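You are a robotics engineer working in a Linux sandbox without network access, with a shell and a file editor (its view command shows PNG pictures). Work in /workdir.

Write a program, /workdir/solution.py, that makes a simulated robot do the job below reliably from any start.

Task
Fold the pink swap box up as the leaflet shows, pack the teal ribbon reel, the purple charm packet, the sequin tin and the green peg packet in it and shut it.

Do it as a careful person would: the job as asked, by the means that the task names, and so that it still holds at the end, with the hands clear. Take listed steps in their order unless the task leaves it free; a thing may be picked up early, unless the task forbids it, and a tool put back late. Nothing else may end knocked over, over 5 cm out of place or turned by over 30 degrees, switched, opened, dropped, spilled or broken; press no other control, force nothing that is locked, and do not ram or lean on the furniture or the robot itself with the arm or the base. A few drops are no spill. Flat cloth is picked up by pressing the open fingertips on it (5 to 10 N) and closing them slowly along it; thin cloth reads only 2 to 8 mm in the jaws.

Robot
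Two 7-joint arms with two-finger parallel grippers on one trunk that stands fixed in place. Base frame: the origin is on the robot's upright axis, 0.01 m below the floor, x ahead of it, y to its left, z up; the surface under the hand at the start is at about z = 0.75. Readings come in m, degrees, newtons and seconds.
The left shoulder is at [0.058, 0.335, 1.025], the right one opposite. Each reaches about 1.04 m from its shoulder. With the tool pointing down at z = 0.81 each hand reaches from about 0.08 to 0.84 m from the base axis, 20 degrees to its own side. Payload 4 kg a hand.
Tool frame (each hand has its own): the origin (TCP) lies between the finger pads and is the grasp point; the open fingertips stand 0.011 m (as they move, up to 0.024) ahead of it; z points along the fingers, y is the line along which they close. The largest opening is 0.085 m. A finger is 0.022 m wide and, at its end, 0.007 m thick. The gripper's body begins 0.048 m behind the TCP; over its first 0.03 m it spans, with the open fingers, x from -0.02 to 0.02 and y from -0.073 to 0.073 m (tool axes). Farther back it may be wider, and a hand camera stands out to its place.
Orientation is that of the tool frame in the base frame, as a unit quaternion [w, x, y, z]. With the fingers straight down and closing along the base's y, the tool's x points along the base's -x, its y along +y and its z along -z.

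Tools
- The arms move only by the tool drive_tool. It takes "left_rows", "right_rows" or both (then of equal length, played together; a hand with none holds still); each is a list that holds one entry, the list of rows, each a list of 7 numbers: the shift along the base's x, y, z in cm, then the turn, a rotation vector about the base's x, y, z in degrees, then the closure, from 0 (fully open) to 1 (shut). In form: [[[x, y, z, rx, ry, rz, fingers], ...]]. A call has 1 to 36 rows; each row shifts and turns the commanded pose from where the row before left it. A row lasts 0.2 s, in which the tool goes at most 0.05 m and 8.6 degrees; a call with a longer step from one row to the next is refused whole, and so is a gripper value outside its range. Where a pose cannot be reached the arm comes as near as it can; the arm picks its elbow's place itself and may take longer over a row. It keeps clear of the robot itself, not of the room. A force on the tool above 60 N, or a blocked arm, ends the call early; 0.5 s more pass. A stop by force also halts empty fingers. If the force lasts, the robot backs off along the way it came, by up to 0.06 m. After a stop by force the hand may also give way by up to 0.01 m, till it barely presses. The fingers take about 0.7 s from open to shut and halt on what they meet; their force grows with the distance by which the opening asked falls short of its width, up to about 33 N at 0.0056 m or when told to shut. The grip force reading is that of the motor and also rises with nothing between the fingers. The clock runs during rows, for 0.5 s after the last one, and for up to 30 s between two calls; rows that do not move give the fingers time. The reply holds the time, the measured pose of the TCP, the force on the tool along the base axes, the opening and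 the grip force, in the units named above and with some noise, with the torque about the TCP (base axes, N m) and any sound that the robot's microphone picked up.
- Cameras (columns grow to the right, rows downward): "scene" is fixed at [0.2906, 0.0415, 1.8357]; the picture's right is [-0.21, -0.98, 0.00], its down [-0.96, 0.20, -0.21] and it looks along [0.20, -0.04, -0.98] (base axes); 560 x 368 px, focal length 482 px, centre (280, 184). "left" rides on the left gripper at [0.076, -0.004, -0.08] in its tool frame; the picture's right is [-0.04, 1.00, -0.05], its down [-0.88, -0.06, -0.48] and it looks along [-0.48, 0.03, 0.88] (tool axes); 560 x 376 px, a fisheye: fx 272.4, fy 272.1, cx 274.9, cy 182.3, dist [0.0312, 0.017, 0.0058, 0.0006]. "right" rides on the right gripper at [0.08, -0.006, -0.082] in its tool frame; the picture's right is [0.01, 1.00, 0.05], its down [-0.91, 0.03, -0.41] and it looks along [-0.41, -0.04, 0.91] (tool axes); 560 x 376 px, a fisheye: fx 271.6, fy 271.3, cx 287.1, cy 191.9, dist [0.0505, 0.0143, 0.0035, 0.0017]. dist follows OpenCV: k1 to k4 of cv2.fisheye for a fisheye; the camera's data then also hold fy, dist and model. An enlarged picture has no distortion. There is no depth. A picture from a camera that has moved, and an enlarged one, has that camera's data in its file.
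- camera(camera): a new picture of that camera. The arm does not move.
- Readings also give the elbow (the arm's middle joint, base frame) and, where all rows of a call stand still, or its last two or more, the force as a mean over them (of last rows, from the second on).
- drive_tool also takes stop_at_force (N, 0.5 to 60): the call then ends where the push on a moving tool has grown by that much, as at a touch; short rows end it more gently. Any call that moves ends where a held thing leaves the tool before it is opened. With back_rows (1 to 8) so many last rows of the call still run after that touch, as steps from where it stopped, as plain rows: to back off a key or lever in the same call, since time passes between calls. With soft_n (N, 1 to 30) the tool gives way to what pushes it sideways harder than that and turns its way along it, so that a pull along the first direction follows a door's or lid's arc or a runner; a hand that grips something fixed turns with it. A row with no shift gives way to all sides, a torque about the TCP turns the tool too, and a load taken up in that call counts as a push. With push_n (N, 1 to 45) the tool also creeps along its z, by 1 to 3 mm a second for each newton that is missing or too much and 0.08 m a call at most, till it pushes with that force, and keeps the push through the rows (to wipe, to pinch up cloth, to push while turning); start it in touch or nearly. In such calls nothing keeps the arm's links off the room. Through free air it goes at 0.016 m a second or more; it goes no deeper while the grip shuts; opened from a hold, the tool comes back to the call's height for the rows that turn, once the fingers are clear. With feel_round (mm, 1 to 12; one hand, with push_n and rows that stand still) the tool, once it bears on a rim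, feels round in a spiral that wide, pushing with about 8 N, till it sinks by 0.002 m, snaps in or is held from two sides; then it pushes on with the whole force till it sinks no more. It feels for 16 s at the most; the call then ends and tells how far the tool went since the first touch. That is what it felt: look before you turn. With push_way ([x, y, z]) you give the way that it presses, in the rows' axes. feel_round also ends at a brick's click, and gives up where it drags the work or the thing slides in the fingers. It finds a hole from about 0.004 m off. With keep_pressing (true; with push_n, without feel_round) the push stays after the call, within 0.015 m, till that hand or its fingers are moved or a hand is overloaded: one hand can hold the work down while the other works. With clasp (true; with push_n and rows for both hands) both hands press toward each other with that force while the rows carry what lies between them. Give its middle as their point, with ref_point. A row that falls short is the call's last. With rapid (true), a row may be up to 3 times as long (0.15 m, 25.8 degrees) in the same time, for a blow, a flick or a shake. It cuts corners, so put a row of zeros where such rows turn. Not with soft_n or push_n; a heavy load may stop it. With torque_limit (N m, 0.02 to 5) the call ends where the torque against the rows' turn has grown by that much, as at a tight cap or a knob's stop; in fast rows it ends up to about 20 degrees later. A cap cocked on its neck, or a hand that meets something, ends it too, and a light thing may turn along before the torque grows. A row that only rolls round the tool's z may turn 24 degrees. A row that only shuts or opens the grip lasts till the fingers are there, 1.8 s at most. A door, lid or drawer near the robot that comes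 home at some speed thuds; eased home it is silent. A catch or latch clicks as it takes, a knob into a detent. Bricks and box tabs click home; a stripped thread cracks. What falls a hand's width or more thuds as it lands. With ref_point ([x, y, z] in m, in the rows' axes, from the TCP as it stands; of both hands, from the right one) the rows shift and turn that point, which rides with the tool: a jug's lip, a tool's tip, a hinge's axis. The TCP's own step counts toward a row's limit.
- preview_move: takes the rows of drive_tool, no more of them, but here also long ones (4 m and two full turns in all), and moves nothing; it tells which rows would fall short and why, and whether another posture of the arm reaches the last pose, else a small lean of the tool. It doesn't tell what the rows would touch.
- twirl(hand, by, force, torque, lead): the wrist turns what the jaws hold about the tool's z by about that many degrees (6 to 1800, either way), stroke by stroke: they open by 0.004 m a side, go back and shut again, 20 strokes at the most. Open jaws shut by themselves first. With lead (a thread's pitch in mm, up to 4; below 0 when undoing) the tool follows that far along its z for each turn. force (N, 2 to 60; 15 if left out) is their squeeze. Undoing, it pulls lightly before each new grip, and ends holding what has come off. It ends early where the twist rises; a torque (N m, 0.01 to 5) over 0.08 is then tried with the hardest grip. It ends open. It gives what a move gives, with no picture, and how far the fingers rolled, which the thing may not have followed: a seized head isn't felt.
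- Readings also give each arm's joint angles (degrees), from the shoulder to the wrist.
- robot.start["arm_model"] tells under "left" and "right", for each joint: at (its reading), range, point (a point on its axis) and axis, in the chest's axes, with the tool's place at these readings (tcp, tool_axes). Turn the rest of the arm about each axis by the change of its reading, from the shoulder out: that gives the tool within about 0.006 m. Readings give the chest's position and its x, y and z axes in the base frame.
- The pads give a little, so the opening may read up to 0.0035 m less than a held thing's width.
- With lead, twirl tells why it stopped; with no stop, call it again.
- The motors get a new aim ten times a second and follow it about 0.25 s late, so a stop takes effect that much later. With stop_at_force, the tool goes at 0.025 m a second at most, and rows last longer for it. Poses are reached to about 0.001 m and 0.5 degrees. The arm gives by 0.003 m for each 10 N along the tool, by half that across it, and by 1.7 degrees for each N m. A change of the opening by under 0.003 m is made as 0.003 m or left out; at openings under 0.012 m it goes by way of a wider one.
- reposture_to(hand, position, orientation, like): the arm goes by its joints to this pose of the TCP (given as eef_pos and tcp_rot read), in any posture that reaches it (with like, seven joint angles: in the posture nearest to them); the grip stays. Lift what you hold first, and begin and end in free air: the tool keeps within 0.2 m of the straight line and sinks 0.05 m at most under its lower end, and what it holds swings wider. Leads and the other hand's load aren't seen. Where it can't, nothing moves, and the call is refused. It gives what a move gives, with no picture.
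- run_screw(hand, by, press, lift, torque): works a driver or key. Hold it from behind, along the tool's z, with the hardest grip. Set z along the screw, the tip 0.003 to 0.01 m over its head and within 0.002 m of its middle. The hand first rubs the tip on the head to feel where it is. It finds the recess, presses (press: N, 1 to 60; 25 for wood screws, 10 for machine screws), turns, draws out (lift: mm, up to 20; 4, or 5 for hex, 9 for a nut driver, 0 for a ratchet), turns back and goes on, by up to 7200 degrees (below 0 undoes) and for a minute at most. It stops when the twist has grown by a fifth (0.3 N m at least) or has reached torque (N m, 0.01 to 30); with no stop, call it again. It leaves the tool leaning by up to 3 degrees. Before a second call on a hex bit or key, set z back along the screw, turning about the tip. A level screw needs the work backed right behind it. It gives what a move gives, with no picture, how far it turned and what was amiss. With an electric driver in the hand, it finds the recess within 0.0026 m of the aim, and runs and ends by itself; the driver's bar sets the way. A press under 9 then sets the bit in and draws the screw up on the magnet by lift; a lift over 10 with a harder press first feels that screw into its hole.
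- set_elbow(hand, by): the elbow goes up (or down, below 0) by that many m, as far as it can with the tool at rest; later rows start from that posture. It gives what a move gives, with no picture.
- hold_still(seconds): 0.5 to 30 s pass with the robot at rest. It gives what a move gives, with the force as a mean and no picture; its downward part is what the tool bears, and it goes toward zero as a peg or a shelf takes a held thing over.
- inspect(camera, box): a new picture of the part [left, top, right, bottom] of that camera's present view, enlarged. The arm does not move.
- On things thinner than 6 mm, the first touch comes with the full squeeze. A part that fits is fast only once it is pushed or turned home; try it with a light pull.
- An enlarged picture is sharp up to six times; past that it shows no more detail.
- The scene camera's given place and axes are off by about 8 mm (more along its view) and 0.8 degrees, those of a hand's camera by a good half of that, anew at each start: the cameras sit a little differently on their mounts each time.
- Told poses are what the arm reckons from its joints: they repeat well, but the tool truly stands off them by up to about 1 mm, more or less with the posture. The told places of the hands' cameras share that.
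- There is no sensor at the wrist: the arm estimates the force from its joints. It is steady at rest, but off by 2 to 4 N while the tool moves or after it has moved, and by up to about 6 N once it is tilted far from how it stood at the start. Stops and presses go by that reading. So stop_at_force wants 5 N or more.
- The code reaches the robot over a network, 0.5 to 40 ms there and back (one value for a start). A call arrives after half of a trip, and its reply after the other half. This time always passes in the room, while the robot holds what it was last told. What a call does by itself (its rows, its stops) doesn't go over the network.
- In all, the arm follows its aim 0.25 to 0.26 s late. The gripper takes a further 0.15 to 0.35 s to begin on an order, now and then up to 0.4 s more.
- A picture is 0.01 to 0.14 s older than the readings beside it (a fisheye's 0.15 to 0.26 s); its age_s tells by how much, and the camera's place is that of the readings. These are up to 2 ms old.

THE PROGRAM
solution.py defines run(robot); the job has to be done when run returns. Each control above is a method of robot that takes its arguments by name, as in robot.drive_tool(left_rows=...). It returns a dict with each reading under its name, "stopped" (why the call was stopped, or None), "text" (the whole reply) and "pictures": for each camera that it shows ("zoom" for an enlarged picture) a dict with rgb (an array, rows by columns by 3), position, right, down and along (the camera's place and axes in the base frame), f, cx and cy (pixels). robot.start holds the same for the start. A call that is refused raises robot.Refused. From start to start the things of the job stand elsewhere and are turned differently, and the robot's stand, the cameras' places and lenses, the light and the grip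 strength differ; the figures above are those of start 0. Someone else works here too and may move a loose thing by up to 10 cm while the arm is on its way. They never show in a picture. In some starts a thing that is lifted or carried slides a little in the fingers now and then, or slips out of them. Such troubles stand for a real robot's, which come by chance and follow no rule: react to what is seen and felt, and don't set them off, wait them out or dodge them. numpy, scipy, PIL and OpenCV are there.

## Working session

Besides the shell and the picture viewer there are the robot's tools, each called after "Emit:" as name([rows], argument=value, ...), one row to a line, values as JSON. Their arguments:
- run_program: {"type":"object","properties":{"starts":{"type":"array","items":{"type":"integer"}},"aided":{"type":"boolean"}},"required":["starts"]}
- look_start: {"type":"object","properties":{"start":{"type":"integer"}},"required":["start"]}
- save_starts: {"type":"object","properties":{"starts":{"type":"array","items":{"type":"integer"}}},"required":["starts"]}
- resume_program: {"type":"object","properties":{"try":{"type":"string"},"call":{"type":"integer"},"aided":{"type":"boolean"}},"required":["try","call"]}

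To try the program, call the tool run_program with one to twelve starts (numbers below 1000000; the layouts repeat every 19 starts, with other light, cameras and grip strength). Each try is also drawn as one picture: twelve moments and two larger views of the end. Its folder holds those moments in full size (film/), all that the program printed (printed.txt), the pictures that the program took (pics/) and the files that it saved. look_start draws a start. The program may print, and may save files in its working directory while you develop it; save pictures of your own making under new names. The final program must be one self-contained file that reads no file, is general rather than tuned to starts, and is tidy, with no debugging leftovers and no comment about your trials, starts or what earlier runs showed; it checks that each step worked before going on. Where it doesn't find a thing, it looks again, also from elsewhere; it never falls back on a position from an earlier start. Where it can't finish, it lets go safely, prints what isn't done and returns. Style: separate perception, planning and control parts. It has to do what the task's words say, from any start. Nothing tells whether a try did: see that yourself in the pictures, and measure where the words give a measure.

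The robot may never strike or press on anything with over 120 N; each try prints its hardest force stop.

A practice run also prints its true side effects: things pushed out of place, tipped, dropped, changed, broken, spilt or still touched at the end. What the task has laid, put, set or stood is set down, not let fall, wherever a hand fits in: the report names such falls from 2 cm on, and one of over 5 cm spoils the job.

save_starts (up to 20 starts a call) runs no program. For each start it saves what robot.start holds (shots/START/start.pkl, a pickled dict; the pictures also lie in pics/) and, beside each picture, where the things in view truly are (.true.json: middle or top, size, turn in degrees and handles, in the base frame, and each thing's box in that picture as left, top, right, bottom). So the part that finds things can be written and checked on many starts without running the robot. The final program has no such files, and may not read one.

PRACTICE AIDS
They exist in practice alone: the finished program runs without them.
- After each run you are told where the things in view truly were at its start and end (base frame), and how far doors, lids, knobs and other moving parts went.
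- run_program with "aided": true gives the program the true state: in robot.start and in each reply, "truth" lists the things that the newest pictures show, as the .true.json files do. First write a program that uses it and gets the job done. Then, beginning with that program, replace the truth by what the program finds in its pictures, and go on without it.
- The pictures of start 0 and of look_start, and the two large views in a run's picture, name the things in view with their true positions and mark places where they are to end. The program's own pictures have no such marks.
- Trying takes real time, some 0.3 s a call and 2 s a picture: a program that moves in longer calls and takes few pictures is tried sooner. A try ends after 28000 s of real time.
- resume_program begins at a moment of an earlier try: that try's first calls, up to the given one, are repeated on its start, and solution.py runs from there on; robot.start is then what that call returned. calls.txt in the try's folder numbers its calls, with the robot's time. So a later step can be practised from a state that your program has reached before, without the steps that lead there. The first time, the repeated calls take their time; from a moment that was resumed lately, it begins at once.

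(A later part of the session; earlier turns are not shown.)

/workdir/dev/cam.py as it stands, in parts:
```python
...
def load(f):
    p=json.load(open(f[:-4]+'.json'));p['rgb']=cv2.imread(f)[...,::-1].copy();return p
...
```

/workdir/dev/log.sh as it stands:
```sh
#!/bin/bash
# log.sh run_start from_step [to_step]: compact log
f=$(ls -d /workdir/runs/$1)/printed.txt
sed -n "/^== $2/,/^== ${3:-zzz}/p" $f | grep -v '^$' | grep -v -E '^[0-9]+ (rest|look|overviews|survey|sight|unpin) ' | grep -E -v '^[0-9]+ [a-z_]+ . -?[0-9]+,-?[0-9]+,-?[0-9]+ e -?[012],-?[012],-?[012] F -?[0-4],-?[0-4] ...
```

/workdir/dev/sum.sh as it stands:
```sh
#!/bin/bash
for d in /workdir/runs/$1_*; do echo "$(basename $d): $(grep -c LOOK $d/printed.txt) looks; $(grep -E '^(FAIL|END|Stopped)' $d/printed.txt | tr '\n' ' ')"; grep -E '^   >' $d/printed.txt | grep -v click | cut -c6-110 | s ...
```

Emit:
run_program(starts=[1,2,3,10,15,17], aided=true)

```text
start 1: the program ran to its end; ended at 172 s after 84 calls; force stops 0; side effects: none; picture: runs/052_start1/film.png
truly, at the start (base frame, m): pink swap box middle [0.507, -0.028, 0.746], turned -176.0 degrees; teal ribbon reel middle [0.609, 0.172, 0.754], turned -108.0 degrees; pink swap box inside top [0.507, -0.03, 0.747], turned -176.0 degrees; purple charm packet middle [0.825, 0.2, 0.753], turned 134.0 degrees; sequin tin middle [0.328, -0.415, 0.754], turned 6.0 degrees; green peg packet middle [0.43, -0.486, 0.754], turned 22.0 degrees; pink swap box right lid wing middle [0.428, -0.254, 0.746], turned to 0.0 degrees (shut 90.0, open 0.0); pink swap box lid middle [0.523, -0.244, 0.746], turned to 0.0 degrees (shut 90.0, open 0.0); pink swap box lid flap middle [0.531, -0.344, 0.746], turned to 0.0 degrees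 (shut 90.0, open 0.0); pink swap box right back ear middle [0.41, -0.146, 0.746], turned to 0.0 degrees (shut 90.0, open 0.0); pink swap box back wall middle [0.516, -0.139, 0.746], turned to -0.0 degrees (shut 90.0, open 0.0); pink swap box left lid wing middle [0.619, -0.24, 0.746], turned to 0.0 degrees (shut 90.0, open 0.0); pink swap box wall top middle [0.497, 0.11, 0.746], turned to -0.0 degrees (shut 90.0, open 0.0); pink swap box inner wall middle [0.495, 0.137, 0.746], turned to 0.0 degrees (shut 90.0, open 0.0); pink swap box front wall middle [0.499, 0.082, 0.746], turned to -0.0 degrees (shut 90.0, open 0.0); pink swap box right front ear middle [0.393, 0.076, 0.746], turned to -0.0 degrees (shut 90.0, open 0.0)
truly, at the end (base frame, m): pink swap box middle [0.512, -0.019, 0.746], turned -172.0 degrees; teal ribbon reel middle [0.528, 0.427, 0.754], turned -91.0 degrees; pink swap box inside top [0.513, -0.021, 0.747], turned -172.0 degrees; purple charm packet middle [0.825, 0.2, 0.753], turned 134.0 degrees; sequin tin middle [0.328, -0.415, 0.754], turned 6.0 degrees; green peg packet middle [0.43, -0.486, 0.754], turned 22.0 degrees; pink swap box lid flap middle [0.556, -0.333, 0.746], turned to 0.0 degrees (shut 90.0, open 0.0); pink swap box right lid wing middle [0.448, -0.25, 0.746], turned to 0.0 degrees (shut 90.0, open 0.0); pink swap box lid middle [0.542, -0.233, 0.746], turned to 0.0 degrees (shut 90.0, open 0.0); pink swap box right back ear middle [0.423, -0.143, 0.748], turned to 0.1 degrees (shut 90.0, open 0.0); pink swap box inner wall middle [0.49, 0.144, 0.746], turned to -0.0 degrees (shut 90.0, open 0.0); pink swap box left lid wing middle [0.637, -0.223, 0.746], turned to 0.0 degrees (shut 90.0, open 0.0); pink swap box back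 wall middle [0.528, -0.129, 0.746], turned to -0.0 degrees (shut 90.0, open 0.0); pink swap box wall top middle [0.493, 0.118, 0.746], turned to -0.0 degrees (shut 90.0, open 0.0); pink swap box front wall middle [0.497, 0.091, 0.746], turned to 0.1 degrees (shut 90.0, open 0.0); pink swap box right front ear middle [0.392, 0.078, 0.748], turned to 0.1 degrees (shut 90.0, open 0.0)
truly, parts that move: pink swap box right lid wing turns from 90 (shut) to 0 (open) degrees: 0 at the start, 0 to 0 on the way, 0 at the end; pink swap box lid turns from 90 (shut) to 0 (open) degrees: 0 at the start, 0 to 0 on the way, 0 at the end; pink swap box lid flap turns from 90 (shut) to 0 (open) degrees: 0 at the start, 0 to 0 on the way, 0 at the end; pink swap box right back ear turns from 90 (shut) to 0 (open) degrees: 0 at the start, 0 to 0.1 on the way, 0.1 at the end; pink swap box back wall turns from 90 (shut) to 0 (open) degrees: -0 at the start, -0 to -0 on the way, -0 at the end; pink swap box left lid wing turns from 90 (shut) to 0 (open) degrees: 0 at the start, 0 to 0 on the way, 0 at the end; pink swap box wall top turns from 90 (shut) to 0 (open) degrees: -0 at the start, -0 to -0 on the way, -0 at the end; pink swap box inner wall turns from 90 (shut) to 0 (open) degrees: 0 at the start, 0 to 0 on the way, -0 at the end

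start 2: the program ran to its end; ended at 341 s after 160 calls; force stops 0; side effects: none; picture: runs/052_start2/film.png
truly, at the start (base frame, m): pink swap box middle [0.49, 0.122, 0.738], turned 155.0 degrees; teal ribbon reel middle [0.768, 0.26, 0.746], turned 122.0 degrees; pink swap box inside top [0.489, 0.121, 0.739], turned 155.0 degrees; purple charm packet middle [0.536, -0.256, 0.745], turned 35.0 degrees; sequin tin middle [0.697, -0.413, 0.746], turned 55.0 degrees; green peg packet middle [0.374, 0.346, 0.745], turned 167.0 degrees; pink swap box inner wall middle [0.56, 0.272, 0.738], turned to 0.0 degrees (shut 90.0, open 0.0); pink swap box wall top middle [0.549, 0.247, 0.738], turned to -0.0 degrees (shut 90.0, open 0.0); pink swap box right front ear middle [0.442, 0.269, 0.738], turned to -0.0 degrees (shut 90.0, open 0.0); pink swap box front wall middle [0.537, 0.223, 0.738], turned to -0.0 degrees (shut 90.0, open 0.0); pink swap box left front ear middle [0.633, 0.179, 0.738], turned to -0.0 degrees (shut 90.0, open 0.0); pink swap box left lid wing middle [0.482, -0.117, 0.738], turned to 0.0 degrees (shut 90.0, open 0.0); pink swap box lid flap middle [0.354, -0.164, 0.738], turned to 0.0 degrees (shut 90.0, open 0.0); pink swap box lid middle [0.397, -0.073, 0.738], turned to 0.0 degrees (shut 90.0, open 0.0); pink swap box right side middle [0.394, 0.168, 0.738], turned to 0.0 degrees (shut 90.0, open 0.0); pink swap box right lid wing middle [0.309, -0.035, 0.738], turned to 0.0 degrees (shut 90.0, open 0.0)
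truly, at the end (base frame, m): pink swap box middle [0.425, 0.031, 0.738], turned -178.0 degrees; teal ribbon reel middle [0.768, 0.26, 0.746], turned 122.0 degrees; pink swap box inside top [0.425, 0.029, 0.739], turned -178.0 degrees; purple charm packet middle [0.464, -0.452, 0.745], turned 0.0 degrees; sequin tin middle [0.697, -0.413, 0.746], turned 55.0 degrees; green peg packet middle [0.461, 0.448, 0.745], turned -180.0 degrees; pink swap box lid flap middle [0.435, -0.286, 0.738], turned to 0.0 degrees (shut 90.0, open 0.0); pink swap box inner wall middle [0.419, 0.196, 0.738], turned to -0.0 degrees (shut 90.0, open 0.0); pink swap box lid middle [0.432, -0.185, 0.738], turned to -0.0 degrees (shut 90.0, open 0.0); pink swap box wall top middle [0.42, 0.169, 0.738], turned to 0.1 degrees (shut 90.0, open 0.0); pink swap box left lid wing middle [0.528, -0.185, 0.738], turned to 0.0 degrees (shut 90.0, open 0.0); pink swap box right lid wing middle [0.337, -0.192, 0.738], turned to 0.0 degrees (shut 90.0, open 0.0); pink swap box left front ear middle [0.477, 0.119, 0.765], turned to 83.4 degrees (shut 90.0, open 0.0); pink swap box front wall middle [0.421, 0.142, 0.738], turned to 0.0 degrees (shut 90.0, open 0.0); pink swap box right front ear middle [0.367, 0.117, 0.764], turned to 79.9 degrees (shut 90.0, open 0.0); pink swap box left back ear middle [0.524, -0.074, 0.76], turned to -24.4 degrees (shut 90.0, open 0.0)
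truly, parts that move: pink swap box inner wall turns from 90 (shut) to 0 (open) degrees: 0 at the start, 0 to 0 on the way, -0 at the end; pink swap box wall top turns from 90 (shut) to 0 (open) degrees: -0 at the start, -0 to 0.1 on the way, 0.1 at the end; pink swap box right front ear turns from 90 (shut) to 0 (open) degrees: -0 at the start, -55.4 to 149.6 on the way, 79.9 at the end; pink swap box front wall turns from 90 (shut) to 0 (open) degrees: -0 at the start, -0 to 0.1 on the way, 0 at the end; pink swap box left front ear turns from 90 (shut) to 0 (open) degrees: -0 at the start, -51.2 to 145.1 on the way, 83.4 at the end; pink swap box left lid wing turns from 90 (shut) to 0 (open) degrees: 0 at the start, 0 to 0 on the way, 0 at the end; pink swap box lid flap turns from 90 (shut) to 0 (open) degrees: 0 at the start, 0 to 0 on the way, 0 at the end; pink swap box lid turns from 90 (shut) to 0 (open) degrees: 0 at the start, -0.1 to 0 on the way, -0 at the end

start 3: the program ran to its end; ended at 1050 s after 503 calls; force stops 1, the hardest at 60 N; side effects: none; picture: runs/052_start3/film.png
truly, at the start (base frame, m): pink swap box middle [0.651, -0.078, 0.732], turned 163.0 degrees; teal ribbon reel middle [0.571, 0.129, 0.74], turned -70.0 degrees; pink swap box inside top [0.65, -0.08, 0.733], turned 163.0 degrees; purple charm packet middle [0.803, -0.53, 0.739], turned -82.0 degrees; sequin tin middle [0.673, 0.239, 0.739], turned -127.0 degrees; green peg packet middle [0.481, -0.498, 0.739], turned -66.0 degrees; pink swap box lid flap middle [0.558, -0.382, 0.732], turned to 0.0 degrees (shut 90.0, open 0.0); pink swap box right lid wing middle [0.495, -0.26, 0.732], turned to 0.0 degrees (shut 90.0, open 0.0);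 pink swap box lid middle [0.588, -0.285, 0.732], turned to 0.0 degrees (shut 90.0, open 0.0); pink swap box left lid wing middle [0.678, -0.316, 0.732], turned to 0.0 degrees (shut 90.0, open 0.0); pink swap box right back ear middle [0.518, -0.153, 0.732], turned to 0.0 degrees (shut 90.0, open 0.0); pink swap box back wall middle [0.618, -0.184, 0.732], turned to -0.0 degrees (shut 90.0, open 0.0); pink swap box right front ear middle [0.583, 0.06, 0.732], turned to -0.0 degrees (shut 90.0, open 0.0); pink swap box left back ear middle [0.719, -0.214, 0.732], turned to 0.0 degrees (shut 90.0, open 0.0); pink swap box right side middle [0.55, -0.047, 0.732], turned to 0.0 degrees (shut 90.0, open 0.0); pink swap box wall top middle [0.691, 0.054, 0.732], turned to -0.0 degrees (shut 90.0, open 0.0)
truly, at the end (base frame, m): pink swap box middle [0.533, 0.044, 0.732], turned -177.0 degrees; teal ribbon reel middle [0.578, 0.012, 0.743], turned -55.0 degrees; pink swap box inside top [0.533, 0.043, 0.733], turned -177.0 degrees; purple charm packet middle [0.568, 0.079, 0.742], turned -176.0 degrees; sequin tin middle [0.494, 0.009, 0.742], turned -127.0 degrees; green peg packet middle [0.5, 0.075, 0.742], turned 2.0 degrees; pink swap box wall top middle [0.528, 0.128, 0.779], turned to 93.9 degrees (shut 90.0, open 0.0); pink swap box front wall middle [0.528, 0.131, 0.756], turned to 89.4 degrees (shut 90.0, open 0.0); pink swap box inner wall middle [0.528, 0.124, 0.755], turned to 85.3 degrees (shut 90.0, open 0.0); pink swap box lid middle [0.538, -0.046, 0.847], turned to 55.6 degrees (shut 90.0, open 0.0); pink swap box right lid wing middle [0.462, -0.032, 0.845], turned to 97.2 degrees (shut 90.0, open 0.0); pink swap box lid flap middle [0.536, -0.008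, 0.939], turned to 23.2 degrees (shut 90.0, open 0.0); pink swap box right back ear middle [0.483, -0.043, 0.756], turned to 87.2 degrees (shut 90.0, open 0.0); pink swap box right side middle [0.451, 0.04, 0.756], turned to 90.0 degrees (shut 90.0, open 0.0); pink swap box back wall middle [0.539, -0.057, 0.751], turned to 52.6 degrees (shut 90.0, open 0.0); pink swap box left lid wing middle [0.612, -0.023, 0.845], turned to 95.3 degrees (shut 90.0, open 0.0)
truly, parts that move: pink swap box lid flap turns from 90 (shut) to 0 (open) degrees: 0 at the start, -2.8 to 114.4 on the way, 23.2 at the end; pink swap box right lid wing turns from 90 (shut) to 0 (open) degrees: 0 at the start, -0.1 to 163.3 on the way, 97.2 at the end; pink swap box lid turns from 90 (shut) to 0 (open) degrees: 0 at the start, -2.1 to 92 on the way, 55.6 at the end; pink swap box left lid wing turns from 90 (shut) to 0 (open) degrees: 0 at the start, 0 to 160.3 on the way, 95.3 at the end; pink swap box right back ear turns from 90 (shut) to 0 (open) degrees: 0 at the start, -56.4 to 160.5 on the way, 87.2 at the end; pink swap box back wall turns from 90 (shut) to 0 (open) degrees: -0 at the start, -0 to 90.5 on the way, 52.6 at the end; pink swap box right front ear turns from 90 (shut) to 0 (open) degrees: -0 at the start, -56.5 to 150.6 on the way, 89.6 at the end; pink swap box left back ear turns from 90 (shut) to 0 (open) degrees: 0 at the start, -27.9 to 157.3 on the way, 89 at the end

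start 10: the program ran to its end; ended at 383 s after 173 calls; force stops 0; side effects: none; picture: runs/052_start10/film.png
truly, at the start (base frame, m): pink swap box middle [0.484, -0.096, 0.744], turned -20.0 degrees; teal ribbon reel middle [0.745, -0.366, 0.752], turned 37.0 degrees; pink swap box inside top [0.484, -0.094, 0.746], turned -20.0 degrees; purple charm packet middle [0.494, 0.484, 0.752], turned 62.0 degrees; sequin tin middle [0.48, 0.365, 0.753], turned -105.0 degrees; green peg packet middle [0.454, -0.385, 0.752], turned -6.0 degrees; pink swap box left lid wing middle [0.469, 0.143, 0.744], turned to 0.0 degrees (shut 90.0, open 0.0); pink swap box lid flap middle [0.593, 0.202, 0.744], turned to 0.0 degrees (shut 90.0, open 0.0); pink swap box lid middle [0.558, 0.108, 0.744], turned to 0.0 degrees (shut 90.0, open 0.0); pink swap box left back ear middle [0.423, 0.044, 0.744], turned to 0.0 degrees (shut 90.0, open 0.0); pink swap box right lid wing middle [0.649, 0.078, 0.744], turned to 0.0 degrees (shut 90.0, open 0.0); pink swap box back wall middle [0.522, 0.008, 0.744], turned to -0.0 degrees (shut 90.0, open 0.0); pink swap box front wall middle [0.446, -0.2, 0.744], turned to -0.0 degrees (shut 90.0, open 0.0); pink swap box wall top middle [0.436, -0.225, 0.744], turned to -0.0 degrees (shut 90.0, open 0.0); pink swap box inner wall middle [0.427, -0.251, 0.744], turned to 0.0 degrees (shut 90.0, open 0.0); pink swap box left front ear middle [0.346, -0.165, 0.744], turned to -0.0 degrees (shut 90.0, open 0.0)
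truly, at the end (base frame, m): pink swap box middle [0.432, -0.025, 0.744], turned 0.0 degrees; teal ribbon reel middle [0.745, -0.366, 0.752], turned 37.0 degrees; pink swap box inside top [0.432, -0.023, 0.746], turned 0.0 degrees; purple charm packet middle [0.494, 0.484, 0.752], turned 62.0 degrees; sequin tin middle [0.381, 0.448, 0.753], turned -109.0 degrees; green peg packet middle [0.454, -0.385, 0.752], turned -6.0 degrees; pink swap box lid flap middle [0.429, 0.292, 0.744], turned to 0.0 degrees (shut 90.0, open 0.0); pink swap box inner wall middle [0.432, -0.14, 0.811], turned to 24.9 degrees (shut 90.0, open 0.0); pink swap box lid middle [0.43, 0.191, 0.744], turned to 0.0 degrees (shut 90.0, open 0.0); pink swap box wall top middle [0.432, -0.143, 0.785], turned to 24.3 degrees (shut 90.0, open 0.0); pink swap box right lid wing middle [0.526, 0.195, 0.744], turned to 0.0 degrees (shut 90.0, open 0.0); pink swap box left lid wing middle [0.334, 0.194, 0.744], turned to 0.0 degrees (shut 90.0, open 0.0); pink swap box front wall middle [0.432, -0.127, 0.763], turned to 50.9 degrees (shut 90.0, open 0.0); pink swap box right front ear middle [0.488, -0.112, 0.772], turned to 81.5 degrees (shut 90.0, open 0.0); pink swap box left front ear middle [0.376, -0.113, 0.772], turned to 81.5 degrees (shut 90.0, open 0.0); pink swap box back wall middle [0.431, 0.086, 0.744], turned to -0.0 degrees (shut 90.0, open 0.0)
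truly, parts that move: pink swap box left lid wing turns from 90 (shut) to 0 (open) degrees: 0 at the start, 0 to 0 on the way, 0 at the end; pink swap box lid flap turns from 90 (shut) to 0 (open) degrees: 0 at the start, 0 to 0 on the way, 0 at the end; pink swap box lid turns from 90 (shut) to 0 (open) degrees: 0 at the start, 0 to 0 on the way, 0 at the end; pink swap box left back ear turns from 90 (shut) to 0 (open) degrees: 0 at the start, -57.6 to 161.6 on the way, 86.7 at the end; pink swap box right lid wing turns from 90 (shut) to 0 (open) degrees: 0 at the start, 0 to 0 on the way, 0 at the end; pink swap box back wall turns from 90 (shut) to 0 (open) degrees: -0 at the start, -0 to -0 on the way, -0 at the end; pink swap box front wall turns from 90 (shut) to 0 (open) degrees: -0 at the start, -0 to 93.3 on the way, 50.9 at the end; pink swap box wall top turns from 90 (shut) to 0 (open) degrees: -0 at the start, -0 to 50.9 on the way, 24.3 at the end

start 15: the program ran to its end; ended at 558 s after 263 calls; force stops 0; side effects: none; picture: runs/052_start15/film.png
truly, at the start (base frame, m): pink swap box middle [0.579, 0.137, 0.733], turned -150.0 degrees; teal ribbon reel middle [0.511, 0.513, 0.741], turned -2.0 degrees; pink swap box inside top [0.58, 0.135, 0.735], turned -150.0 degrees; purple charm packet middle [0.384, 0.374, 0.741], turned 8.0 degrees; sequin tin middle [0.561, -0.271, 0.742], turned 41.0 degrees; green peg packet middle [0.725, -0.22, 0.741], turned -169.0 degrees; pink swap box inner wall middle [0.496, 0.28, 0.733], turned to 0.0 degrees (shut 90.0, open 0.0); pink swap box wall top middle [0.51, 0.256, 0.733], turned to -0.0 degrees (shut 90.0, open 0.0); pink swap box left front ear middle [0.614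, 0.287, 0.733], turned to -0.0 degrees (shut 90.0, open 0.0); pink swap box front wall middle [0.524, 0.233, 0.733], turned to -0.0 degrees (shut 90.0, open 0.0); pink swap box right side middle [0.488, 0.084, 0.733], turned to 0.0 degrees (shut 90.0, open 0.0); pink swap box right back ear middle [0.544, -0.011, 0.733], turned to 0.0 degrees (shut 90.0, open 0.0); pink swap box right front ear middle [0.432, 0.181, 0.733], turned to -0.0 degrees (shut 90.0, open 0.0); pink swap box left side middle [0.671, 0.19, 0.733], turned to 0.0 degrees (shut 90.0, open 0.0); pink swap box right lid wing middle [0.607, -0.101, 0.733], turned to 0.0 degrees (shut 90.0, open 0.0); pink swap box back wall middle [0.635, 0.041, 0.733], turned to -0.0 degrees (shut 90.0, open 0.0)
truly, at the end (base frame, m): pink swap box middle [0.495, 0.046, 0.733], turned -178.0 degrees; teal ribbon reel middle [0.511, 0.513, 0.741], turned -2.0 degrees; pink swap box inside top [0.495, 0.045, 0.735], turned -178.0 degrees; purple charm packet middle [0.384, 0.374, 0.741], turned 8.0 degrees; sequin tin middle [0.574, -0.429, 0.742], turned 34.0 degrees; green peg packet middle [0.756, -0.373, 0.741], turned -179.0 degrees; pink swap box lid flap middle [0.507, -0.266, 0.746], turned to 38.7 degrees (shut 90.0, open 0.0); pink swap box right lid wing middle [0.408, -0.177, 0.733], turned to 0.0 degrees (shut 90.0, open 0.0); pink swap box wall top middle [0.492, 0.13, 0.782], turned to 88.4 degrees (shut 90.0, open 0.0); pink swap box lid middle [0.503, -0.17, 0.733], turned to -0.0 degrees (shut 90.0, open 0.0); pink swap box front wall middle [0.491, 0.133, 0.758], turned to 89.4 degrees (shut 90.0, open 0.0); pink swap box right front ear middle [0.439, 0.128, 0.758], turned to 89.6 degrees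 (shut 90.0, open 0.0); pink swap box inner wall middle [0.492, 0.126, 0.758], turned to 90.8 degrees (shut 90.0, open 0.0); pink swap box left front ear middle [0.544, 0.132, 0.758], turned to 89.6 degrees (shut 90.0, open 0.0); pink swap box left lid wing middle [0.599, -0.169, 0.733], turned to 0.1 degrees (shut 90.0, open 0.0); pink swap box right side middle [0.413, 0.043, 0.758], turned to 89.8 degrees (shut 90.0, open 0.0)
truly, parts that move: pink swap box inner wall turns from 90 (shut) to 0 (open) degrees: 0 at the start, -0.9 to 109.3 on the way, 90.8 at the end; pink swap box wall top turns from 90 (shut) to 0 (open) degrees: -0 at the start, -0 to 95.4 on the way, 88.4 at the end; pink swap box left front ear turns from 90 (shut) to 0 (open) degrees: -0 at the start, -28 to 141.8 on the way, 89.6 at the end; pink swap box front wall turns from 90 (shut) to 0 (open) degrees: -0 at the start, -0 to 91.6 on the way, 89.4 at the end; pink swap box right side turns from 90 (shut) to 0 (open) degrees: 0 at the start, 0 to 153.5 on the way, 89.8 at the end; pink swap box right back ear turns from 90 (shut) to 0 (open) degrees: 0 at the start, -55.1 to 159.7 on the way, 85.1 at the end; pink swap box right front ear turns from 90 (shut) to 0 (open) degrees: -0 at the start, -55.1 to 150.5 on the way, 89.6 at the end; pink swap box left side turns from 90 (shut) to 0 (open) degrees: 0 at the start, 0 to 146.7 on the way, 89.7 at the end

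start 17: the program ran to its end; ended at 552 s after 264 calls; force stops 1, the hardest at 60 N; side effects: swap box hangs over the edge; picture: runs/052_start17/film.png
truly, at the start (base frame, m): pink swap box middle [0.584, 0.108, 0.748], turned 155.0 degrees; teal ribbon reel middle [0.653, 0.38, 0.757], turned 154.0 degrees; pink swap box inside top [0.583, 0.107, 0.75], turned 155.0 degrees; purple charm packet middle [0.607, -0.224, 0.755], turned -50.0 degrees; sequin tin middle [0.431, 0.22, 0.756], turned -102.0 degrees; green peg packet middle [0.559, -0.327, 0.755], turned -18.0 degrees; pink swap box left lid wing middle [0.576, -0.131, 0.748], turned to 0.0 degrees (shut 90.0, open 0.0); pink swap box lid middle [0.491, -0.087, 0.748], turned to 0.0 degrees (shut 90.0, open 0.0); pink swap box lid flap middle [0.447, -0.178, 0.748], turned to 0.0 degrees (shut 90.0, open 0.0); pink swap box right lid wing middle [0.403, -0.049, 0.748], turned to 0.0 degrees (shut 90.0, open 0.0); pink swap box left back ear middle [0.631, -0.036, 0.748], turned to 0.0 degrees (shut 90.0, open 0.0); pink swap box back wall middle [0.536, 0.008, 0.748], turned to -0.0 degrees (shut 90.0, open 0.0); pink swap box right front ear middle [0.537, 0.255, 0.748], turned to -0.0 degrees (shut 90.0, open 0.0); pink swap box right side middle [0.488, 0.154, 0.748], turned to 0.0 degrees (shut 90.0, open 0.0); pink swap box right back ear middle [0.441, 0.054, 0.748], turned to 0.0 degrees (shut 90.0, open 0.0); pink swap box front wall middle [0.631, 0.208, 0.748], turned to -0.0 degrees (shut 90.0, open 0.0)
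truly, at the end (base frame, m): pink swap box middle [0.426, 0.051, 0.748], turned -179.0 degrees; teal ribbon reel middle [0.653, 0.38, 0.757], turned 154.0 degrees; pink swap box inside top [0.426, 0.049, 0.75], turned -179.0 degrees; purple charm packet middle [0.579, -0.468, 0.755], turned 0.0 degrees; sequin tin middle [0.467, 0.441, 0.756], turned -83.0 degrees; green peg packet middle [0.46, -0.452, 0.755], turned 0.0 degrees; pink swap box lid flap middle [0.432, -0.266, 0.748], turned to -0.0 degrees (shut 90.0, open 0.0); pink swap box wall top middle [0.424, 0.134, 0.796], turned to 89.1 degrees (shut 90.0, open 0.0); pink swap box lid middle [0.43, -0.165, 0.748], turned to -0.0 degrees (shut 90.0, open 0.0); pink swap box front wall middle [0.424, 0.138, 0.772], turned to 89.4 degrees (shut 90.0, open 0.0); pink swap box left front ear middle [0.476, 0.135, 0.772], turned to 89.6 degrees (shut 90.0, open 0.0); pink swap box inner wall middle [0.424, 0.13, 0.773], turned to 90.0 degrees (shut 90.0, open 0.0); pink swap box right front ear middle [0.372, 0.133, 0.772], turned to 89.6 degrees (shut 90.0, open 0.0); pink swap box left lid wing middle [0.526, -0.167, 0.748], turned to 0.0 degrees (shut 90.0, open 0.0); pink swap box right lid wing middle [0.335, -0.171, 0.748], turned to 0.0 degrees (shut 90.0, open 0.0); pink swap box left side middle [0.507, 0.052, 0.772], turned to 90.0 degrees (shut 90.0, open 0.0)
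truly, parts that move: pink swap box left lid wing turns from 90 (shut) to 0 (open) degrees: 0 at the start, 0 to 0 on the way, 0 at the end; pink swap box lid turns from 90 (shut) to 0 (open) degrees: 0 at the start, 0 to 0 on the way, -0 at the end; pink swap box lid flap turns from 90 (shut) to 0 (open) degrees: 0 at the start, -0.1 to 0 on the way, -0 at the end; pink swap box right lid wing turns from 90 (shut) to 0 (open) degrees: 0 at the start, 0 to 0 on the way, 0 at the end; pink swap box left back ear turns from 90 (shut) to 0 (open) degrees: 0 at the start, -46.7 to 159.3 on the way, 85.1 at the end; pink swap box back wall turns from 90 (shut) to 0 (open) degrees: -0 at the start, -0 to -0 on the way, 0 at the end; pink swap box right front ear turns from 90 (shut) to 0 (open) degrees: -0 at the start, -55.7 to 150.1 on the way, 89.6 at the end; pink swap box right side turns from 90 (shut) to 0 (open) degrees: 0 at the start, 0 to 153.8 on the way, 90 at the end
```

```bash
cd /workdir && dev/sum.sh 052 5
```

```text
052_start1: 5 looks; FAIL raise_near_side the near side did not come up END NW=0 lid=0 flap=0 NBE=0 back=-0 FW=0 top=-0 inner=-0 front=0 NFE=0 NS=4 FS=0 FFE=0 FBE=0 
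052_start10: 14 looks; FAIL fold_wall_top the wall top does not lie flat END NW=0 flap=0 lid=0 NBE=87 FW=0 back=-0 front=51 top=24 inner=25 NFE=82 NS=83 FBE=84 FS=83 FFE=82 
052_start15: 22 looks; FAIL raise_back_wall the flap did not come up END inner=91 top=88 FFE=90 front=89 NS=90 NBE=85 NFE=90 FS=90 NW=0 back=-0 FBE=84 lid=-0 FW=0 flap=39 
052_start17: 21 looks; FAIL raise_back_wall the flap did not come up END FW=0 lid=-0 flap=-0 NW=0 FBE=85 back=0 NFE=90 NS=90 NBE=86 front=89 top=89 FS=90 inner=90 FFE=90 
      1 stopped in row 14 (right hand): the force on the tool passed its limit at 60 N (the readings are from aft
      1 stopped in row 9 (left hand): the held thing left the tool; the commanded pose is now the measured one
052_start2: 13 looks; FAIL fold_ears the front ears do not stay in END inner=-0 top=0 NFE=80 front=0 FFE=83 FW=0 flap=0 lid=-0 NS=85 NW=0 NBE=-28 back=0 FS=84 FBE=-24 
052_start3: 41 looks; END flap=23 NW=97 lid=56 FW=95 NBE=87 back=81 NFE=90 FBE=89 NS=90 top=94 front=89 inner=85 FS=90 FFE=90 
      3 left hand out of reach, approached as far as the arm can: row 1 (row 1: the arm would meet the other arm;
      1 left hand out of reach, approached as far as the arm can: row 3 (row 3: the arm would meet the other arm;
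      1 stopped in row 6 (left hand): the force on the tool passed its limit at 60 N (the readings are from after
```

```bash
cd /workdir; dev/log.sh 052_start1 raise_near_side | cut -c1-120 | head -36; echo; dev/log.sh 052_start15 raise_back_wall | cut -c1-120 | head -30; echo; dev/log.sh 052_start17 raise_back_wall | cut -c1-120 | head -30
```

```text
== raise_near_side 36 t 77.2
40 pin l 15,0,5 e 0,0,17 F 6,7,33  [0 1 0 y0] 
41 pin l 15,0,5 e -4,-4,17 F -2,1,29  [0 1 0 y0] 
43 LOOK fit 0.72 [0 0 0 y0] moved 1 
46 lift_edge r 0,141,0 e 0,13,3 F 0,18,12  [0 0 0 y0] 
47 lift_edge r 0,141,0 e 0,12,3 F 0,18,12  [0 0 0 y0] 
51 LOOK fit 0.74 [0 -1 0 y0] moved 2 NS -2/0
54 lift_edge r 0,141,0 e 0,12,3 F 1,18,12  [0 -1 0 y0] 
55 lift_edge r 0,140,0 e 0,15,3 F 1,21,13  [0 -1 0 y0] 
60 LOOK fit 0.74 [-1 -1 0 y0] moved 4 NS -1/0
63 lift_edge r 1,141,0 e 1,12,3 F 0,17,12  [-1 -1 0 y0] 
64 lift_edge r 1,137,0 e 1,16,3 F -1,21,14  [1 -5 0 y0] 
68 LOOK fit 0.75 [-1 -1 0 y0] moved 6 NS -2/0
71 lift_edge r 1,141,0 e 1,12,3 F -1,17,15  [-1 -1 0 y0] 
72 lift_edge r 1,140,0 e 1,19,3 F 0,26,17  [0 -2 0 y0] 
73 lift_edge r 1,113,40 e 1,1,-1 F 0,0,-2  [0 -6 0 y0] NS=4
76 LOOK fit 0.74 [0 -1 0 y0] moved 5 NS 3/4
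FAIL raise_near_side the near side did not come up
77 let_go l 16,7,7 e 0,-12,19 F -2,1,4 g10.0/0  [1 0 0 y0] 
END NW=0 lid=0 flap=0 NBE=0 back=-0 FW=0 top=-0 inner=-0 front=0 NFE=0 NS=4 FS=0 FFE=0 FBE=0

== raise_back_wall 216 t 470.4
220 pin l -30,-1,4 e 0,-1,16 F 6,8,31  [-4 6 0 y1] 
221 pin l -30,-1,4 e -3,-5,16 F 0,2,29  [-4 6 0 y1] 
223 LOOK fit 0.45 [1 2 0 y0] moved 6 
226 lift_edge r -341,0,1 e -9,0,3 F -14,0,7  [1 2 0 y0] 
227 lift_edge r -340,0,0 e -13,0,3 F -19,1,8  [2 2 0 y0] 
228 lift_edge r -319,0,34 e 0,0,0 F -2,-2,-1  [4 2 0 y0] flap=17
231 LOOK fit 0.51 [0 3 0 y0] moved 3 flap 9/17
234 lift_edge r -348,0,0 e -16,0,3 F -27,2,8  [0 3 0 y0] 
235 lift_edge r -348,0,0 e -16,0,3 F -26,2,8  [0 3 0 y0] 
236 lift_edge r -321,0,33 e -2,0,-1 F -6,0,0  [1 3 0 y0] flap=72
237 lift_edge r -352,0,27 e 0,0,0 F -2,-1,-2  [1 3 0 y0] flap=34
239 LOOK fit 0.44 [-5 1 0 y0] moved 7 flap 8/34
241 lift_edge r -351,0,9 e -1,0,0 F -4,0,1  [-6 1 0 y0] flap=30
242 lift_edge r -351,0,0 e -19,0,3 F -30,2,8  [-2 0 0 y0] flap=16
243 lift_edge r -351,0,0 e -19,0,3 F -29,2,8  [-2 0 0 y0] 
244 lift_edge r -320,1,32 e -1,1,-2 F -6,-1,-1  [-1 0 0 y0] flap=75
245 lift_edge r -351,1,26 e 1,1,-1 F -2,-2,1  [-2 0 0 y0] flap=37
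247 LOOK fit 0.44 [-7 2 0 y0] moved 5 flap 7/37
249 lift_edge r -351,0,10 e -2,0,0 F -5,0,3  [-7 2 0 y0] flap=31
250 lift_edge r -351,0,3 e -20,0,6 F -31,5,15  [-7 2 0 y0] 
251 lift_edge r -332,0,1 e -1,0,3 F -4,-1,7  [-6 2 0 y0] flap=68
252 lift_edge r -319,0,33 e 0,0,-1 F -6,0,1  [-6 2 0 y0] back=3 lid=6 flap=76
253 lift_edge r -351,0,27 e 1,0,-1 F -1,0,-1  [-7 2 0 y0] back=0 flap=39
255 LOOK fit 0.44 [-7 3 0 y0] moved 0 flap 10/39
FAIL raise_back_wall the flap did not come up
256 let_go l -34,-4,6 e 3,-6,18 F -2,2,3 g10.4/0  [-6 3 0 y0] 
END inner=91 top=88 FFE=90 front=89 NS=90 NBE=85 NFE=90 FS=90 NW=0 back=-0 FBE=84 lid=-0 FW=0 flap=39

== raise_back_wall 216 t 457.6
220 pin l -30,-1,4 e 0,-1,16 F 8,8,35  [1 1 0 y0] 
221 pin l -30,-1,4 e -4,-5,16 F -2,0,32  [1 1 0 y0] 
223 LOOK fit 0.62 [1 1 0 y0] moved 0 
226 lift_edge r -337,-1,3 e -5,-1,6 F -10,3,14  [1 1 0 y0] 
227 lift_edge r -325,-2,3 e 0,-2,6 F -1,3,14 g8.1/0  [1 1 0 y0] 
231 LOOK fit 0.64 [1 2 0 y0] moved 1 flap 1/-0
234 lift_edge r -336,-2,2 e -5,-2,5 F -10,4,13 g2.5/4  [1 2 0 y0] 
235 lift_edge r -324,-2,3 e -4,-2,6 F -10,2,13  [1 2 0 y0] 
239 LOOK fit 0.64 [2 3 0 y0] moved 0 flap 2/0
242 lift_edge r -339,-2,0 e -8,-2,3 F -15,3,9 g1.9/3  [2 3 0 y0] 
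243 lift_edge r -326,-3,3 e -5,-3,6 F -10,3,16  [2 3 0 y0] 
247 LOOK fit 0.64 [2 2 0 y0] moved 1 flap 4/-0
251 lift_edge r -335,-1,3 e -4,-1,6 F -9,3,14  [2 2 0 y0] 
252 lift_edge r -324,-2,3 e -4,-2,6 F -12,1,13  [2 2 0 y0] 
256 LOOK fit 0.65 [2 2 0 y0] moved 0 flap 5/-0
FAIL raise_back_wall the flap did not come up
257 let_go l -27,0,7 e -3,-4,19 F 0,3,4 g10.5/0  [4 2 0 y0] 
END FW=0 lid=-0 flap=-0 NW=0 FBE=85 back=0 NFE=90 NS=90 NBE=86 front=89 top=89 FS=90 inner=90 FFE=90
```

```bash
cd /workdir && sed -n '/^== raise_back_wall/,$p' runs/052_start17/printed.txt | grep -v '^$' | sed -n '9,16p' | cut -c1-140; echo; sed -n '/^== raise_near_side/,$p' runs/052_start1/printed.txt | grep -v '^$' | sed -n '9,16p' | cut -c1-140; echo; for s in 2 3 10 15 17; do echo "-- $s"; grep -E 'lift_edge|LOOK' runs/052_start$s/printed.txt | awk '/lift_edge/{a[n++]=$0} /LOOK/{if(n>3){print substr(a[n-3],1,75) " | " substr(a[n-2],index(a[n-2]," e "),60) " | " substr($0,index($0,"["),60)}; n=0}'; done
```

```text
224 lift_edge r -349,1,70 e 0,1,0 F -1,3,0  [1 1 0 y0] 
225 lift_edge r -350,1,9 e -1,1,0 F 1,0,1  [1 1 0 y0] 
226 lift_edge r -337,-1,3 e -5,-1,6 F -10,3,14  [1 1 0 y0] 
227 lift_edge r -325,-2,3 e 0,-2,6 F -1,3,14 g8.1/0  [1 1 0 y0] 
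228 lift_edge r -320,0,33 e -1,0,0 F -1,1,-2  [1 1 0 y0] 
229 lift_edge r -352,0,27 e 0,0,-1 F -1,2,1  [1 1 0 y0] 
230 look r -308,15,150 e 0,0,0 F -2,2,-1  [1 1 0 y0] 
231 LOOK fit 0.64 [1 2 0 y0] moved 1 flap 1/-0

44 lift_edge r 0,147,69 e 0,0,-1 F 0,-1,0  [0 0 0 y0] 
45 lift_edge r -1,147,9 e -1,0,0 F 1,0,-1  [0 0 0 y0] 
46 lift_edge r 0,141,0 e 0,13,3 F 0,18,12  [0 0 0 y0] 
47 lift_edge r 0,141,0 e 0,12,3 F 0,18,12  [0 0 0 y0] 
48 lift_edge r -1,112,40 e -1,0,-1 F -1,-1,-1  [1 -3 0 y1] 
49 lift_edge r -1,149,31 e -1,0,0 F 0,-1,-1  [1 -3 0 y1] 
50 look r -141,15,149 e -1,0,-1 F 0,1,-1  [1 -3 0 y1] 
51 LOOK fit 0.74 [0 -1 0 y0] moved 2 NS -2/0

-- 2
64 lift_edge r 0,137,1 e 0,15,4 F -4,17,7  [2 -4 1 y0]  |  e 0,-1,-1 F -2,1,-1  [3 -6 1 y0] NS=8 | [2 -1 1 y0] moved 5 NS 2/8
72 lift_edge r 1,139,1 e 1,17,4 F -3,19,9  [2 -1 1 y0]  |  e -1,4,-4 F -1,4,-4  [2 -2 1 y1] NS=58 | [1 0 1 y0] moved 2 NS 15/26
110 lift_edge l 2,-137,1 e 2,-13,4 F 0,-16,1  [0 3 1 y1]  |  e 0,0,0 F -1,-2,0  [0 4 1 y1] FS=10 | [1 -2 1 y0] moved 6 FS 8/10
118 lift_edge l 2,-139,2 e 2,-15,5 F 0,-20,3  [1 0 1 y1]  |  e 2,-3,-2 F 1,-5,-3  [1 0 1 y1] FS=64 | [0 -1 1 y0] moved 1 FS 27/29
-- 3
61 lift_edge r 1,135,1 e 1,11,3 F -2,16,12  [3 -5 1 y0]  |  e -1,0,0 F -1,1,1  [3 -6 1 y1]  | [1 -2 1 y0] moved 4 NS -2/0
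69 lift_edge r 1,136,1 e 1,13,4 F -3,20,14  [2 -5 1 y0]  |  e -1,0,0 F -1,0,1  [2 -6 1 y1] NS=2 | [1 -1 1 y0] moved 4 NS -0/2
77 lift_edge r 2,135,0 e 2,14,3 F -3,19,13  [2 -5 1 y0]  |  e -1,-1,-1 F 0,0,0  [1 -6 1 y1] NS=15 | [1 -1 1 y0] moved 5 NS 11/15
85 lift_edge r 2,132,0 e 2,15,3 F -3,23,14  [3 -6 1 y0]  |  e -2,4,-5 F -1,6,-2  [3 -8 1 y2] NS=49 | [1 -1 1 y0] moved 6 NS 15/20
124 lift_edge l 4,-133,1 e 4,-10,4 F 0,-16,0  [-2 8 1 y2]  |  e 1,0,-1 F -2,-1,-2  [-2 8 1 y2] FS=7 | [-2 -1 1 y0] moved 8 FS 8/7
132 lift_edge l 4,-138,2 e 4,-13,5 F -2,-19,1  [-2 3 1 y1]  |  e 4,-2,-3 F -1,-4,-4  [-2 3 1 y1] FS=61 | [-2 0 1 y0] moved 0 FS 25/27
193 lift_edge l 186,-1,1 e 9,-1,4 F 15,0,7  [-6 -1 1 y0]  |  e 4,0,1 F 7,-2,0  [-7 -1 1 y0] top=28 front=5 inner=15 | [-1 -1 1 y0] moved 5 inner 7/-1
201 lift_edge l 195,-1,0 e 15,-1,3 F 19,2,10  [-4 -2 1 y0]  |  e 4,0,1 F 5,-1,0  [-5 -2 1 y0] top=36 front=3 inner=12 | [-1 -1 1 y0] moved 1 inner 12/-1
209 lift_edge l 192,-1,1 e 18,-1,4 F 22,0,9  [-6 -1 1 y0]  |  e 3,1,0 F 4,0,-1  [-5 -1 1 y1] top=42 front=8 inner=12 | [-1 -1 1 y0] moved 2 inner 16/0
256 lift_edge r -339,-1,1 e -11,-1,4 F -16,0,6  [3 0 1 y0]  |  e 0,0,0 F 1,1,1  [4 0 1 y0] flap=15 | [1 1 1 y0] moved 3 flap 12/15
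264 lift_edge r -344,-1,1 e -16,-1,3 F -21,2,8  [5 -1 1 y0]  |  e -2,0,0 F -5,0,0  [5 -1 1 y0] flap=65 | [0 0 1 y0] moved 2 flap 28/30
298 lift_edge r -213,124,-2 e -1,10,1 F 1,18,9  [0 0 6 y1 t3]  |  e -2,4,-2 F 1,8,1  [0 -1 6 y1 t3] NW=54 | [0 2 6 y0 t3] moved 3 NW 27/23
314 lift_edge r -215,-120,1 e -3,-9,4 F -2,-18,1  [-1 5 6 y-1 t4]  |  e 0,0,0 F 1,-1,-1  [-1 5 6 y-1 t4] FW=6 | [-1 1 6 y0 t4] moved 4 FW 5/6
322 lift_edge r -214,-124,3 e -2,-13,6 F -1,-19,1  [-1 2 6 y0 t4]  |  e -2,-3,0 F -2,-9,-2  [-1 2 6 y0 t4] FW=62 | [0 1 6 y1 t4] moved 1 FW 25/28
-- 10
46 lift_edge l 1,139,1 e 1,12,3 F 1,20,12  [0 -1 0 y0]  |  e 1,5,1 F 0,9,4  [1 -1 0 y0] NS=58 | [0 -1 0 y0] moved 1 NS 18/25
84 lift_edge r 0,-140,1 e 0,-11,4 F -2,-18,1  [1 1 0 y0]  |  e -1,1,0 F 0,-1,0  [1 1 0 y0] FS=16 | [0 0 0 y0] moved 2 FS 16/16
145 lift_edge r 192,0,0 e 10,0,3 F 20,1,9  [0 0 0 y0]  |  e 3,0,1 F 7,0,3  [0 0 0 y0] top=17 inner=45 | [1 0 0 y0] moved 2 inner 15/18
-- 15
64 lift_edge r 1,142,0 e 1,14,3 F -4,23,13  [3 2 0 y0]  |  e 0,5,2 F -3,7,6  [3 -1 0 y1] NS=59 | [1 0 0 y0] moved 3 NS 23/26
102 lift_edge l 2,-136,2 e 2,-12,5 F 1,-17,2  [0 4 0 y1]  |  e 0,1,0 F 2,-1,1  [0 6 0 y1] FS=11 | [0 1 0 y0] moved 5 FS 10/11
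110 lift_edge l 1,-137,4 e 1,-15,7 F 0,-20,4  [0 2 0 y1] FS=13 |  e 1,-2,-3 F 1,-3,-4  [0 2 0 y1] FS=62 | [0 1 0 y0] moved 2 FS 26/28
171 lift_edge l 191,-1,1 e 13,-1,4 F 19,1,10  [-1 0 0 y0]  |  e 5,-1,0 F 8,-1,2  [-4 0 0 y0] inner=15 top=35 front=2 | [0 0 0 y0] moved 4 inner 10/-1
179 lift_edge l 198,-2,1 e 16,-2,4 F 25,1,14  [0 0 0 y0]  |  e 3,-2,0 F 6,-3,2  [-3 0 0 y1] inner=13 top=49 front=5 | [1 1 0 y1] moved 3 inner 19/0
227 lift_edge r -340,0,0 e -13,0,3 F -19,1,8  [2 2 0 y0]  |  e 0,0,0 F -2,-2,-1  [4 2 0 y0] flap=17 | [0 3 0 y0] moved 3 flap 9/17
235 lift_edge r -348,0,0 e -16,0,3 F -26,2,8  [0 3 0 y0]  |  e -2,0,-1 F -6,0,0  [1 3 0 y0] flap=72 | [-5 1 0 y0] moved 7 flap 8/34
243 lift_edge r -351,0,0 e -19,0,3 F -29,2,8  [-2 0 0 y0]  |  e -1,1,-2 F -6,-1,-1  [-1 0 0 y0] flap=75 | [-7 2 0 y0] moved 5 flap 7/37
251 lift_edge r -332,0,1 e -1,0,3 F -4,-1,7  [-6 2 0 y0] flap=68 |  e 0,0,-1 F -6,0,1  [-6 2 0 y0] back=3 lid=6 flap=76 | [-7 3 0 y0] moved 0 flap 10/39
-- 17
75 lift_edge r 1,140,1 e 1,15,3 F -6,16,6  [0 -1 0 y1]  |  e 0,0,-1 F 0,0,2  [0 -1 0 y1] NS=17 | [-1 0 0 y0] moved 1 NS 9/17
83 lift_edge r 3,136,0 e 3,20,3 F -5,21,8  [0 -2 0 y0]  |  e 1,3,-4 F -2,3,-2  [1 -3 0 y0] NS=58 | [1 0 0 y0] moved 3 NS 16/26
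122 lift_edge l 2,-138,2 e 2,-11,4 F 0,-17,0  [-1 3 0 y1]  |  e 0,0,0 F 1,-4,1  [-1 3 0 y1] FS=14 | [0 -1 0 y0] moved 5 FS 15/14
183 lift_edge l 193,0,1 e 11,0,4 F 21,3,12  [0 -1 0 y0]  |  e 4,0,1 F 10,1,4  [-2 -1 0 y0] top=41 inner=16 | [0 -1 0 y0] moved 2 inner 18/2
227 lift_edge r -325,-2,3 e 0,-2,6 F -1,3,14 g8.1/0  [1 1 0 y0]  |  e -1,0,0 F -1,1,-2  [1 1 0 y0]  | [1 2 0 y0] moved 1 flap 1/-0
235 lift_edge r -324,-2,3 e -4,-2,6 F -10,2,13  [1 2 0 y0]  |  e 0,-1,0 F -2,3,-1  [1 2 0 y0]  | [2 3 0 y0] moved 0 flap 2/0
243 lift_edge r -326,-3,3 e -5,-3,6 F -10,3,16  [2 3 0 y0]  |  e 0,-1,-1 F -3,1,1  [2 3 0 y0]  | [2 2 0 y0] moved 1 flap 4/-0
252 lift_edge r -324,-2,3 e -4,-2,6 F -12,1,13  [2 2 0 y0]  |  e 0,0,1 F -1,1,0  [2 2 0 y0]  | [2 2 0 y0] moved 0 flap 5/-0
```

```bash
cd /workdir && cat dev/off.py; ls runs/052_start15/pics | tail -8; python3 -c "
import pickle
L=pickle.load(open('runs/052_start15/looks.pkl','rb'))
for l in L[-5:]: print(l['n'],l['pic'],l['cams'])
"; ls runs/052_start15/pics/*.png | wc -l
```

```text
# offline helpers: loads src parts 10..49 into this namespace
import glob,json,time,sys
for _f in sorted(glob.glob('/workdir/src/[1-4]*.py')): exec(compile(open(_f).read(),_f,'exec'))
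def pic(f,mount=None):
    p=json.load(open(f[:-4]+'.json')); p['rgb']=cv2.imread(f)[...,::-1]; return View(f[:-4].split('_')[-1],p,mount)
def draw(view,box,k=2):
    im=cv2.resize(view.rgb.astype(np.uint8)[...,::-1],None,fx=k,fy=k); e=Edges(view,box); c=e.visible(box); p,n=e.trace(box,c); s=e.support(box)
    for q,t in zip(p,s): cv2.circle(im,tuple(int(x) for x in np.round((q+.5)*k-.5)),1,(0,200,0) if t>.3 else (255,0,0),-1)
    return im
def survey(s):
    d=f'/workdir/runs/046_start{s}'; return [pic(f) for f in sorted(glob.glob(d+'/pics/*.png'))[3:]],json.load(open(d+'/truth.json'))
S46=[20,21,22,23,25,27,29,30,32,34,35,37]
np.set_printoptions(precision=1,suppress=True,linewidth=200)
272_right.json
272_right.png
281_right.json
281_right.png
289_right.json
289_right.png
298_right.json
298_right.png
223 26 ['right']
231 27 ['right']
239 28 ['right']
247 29 ['right']
255 30 ['right']
33
```

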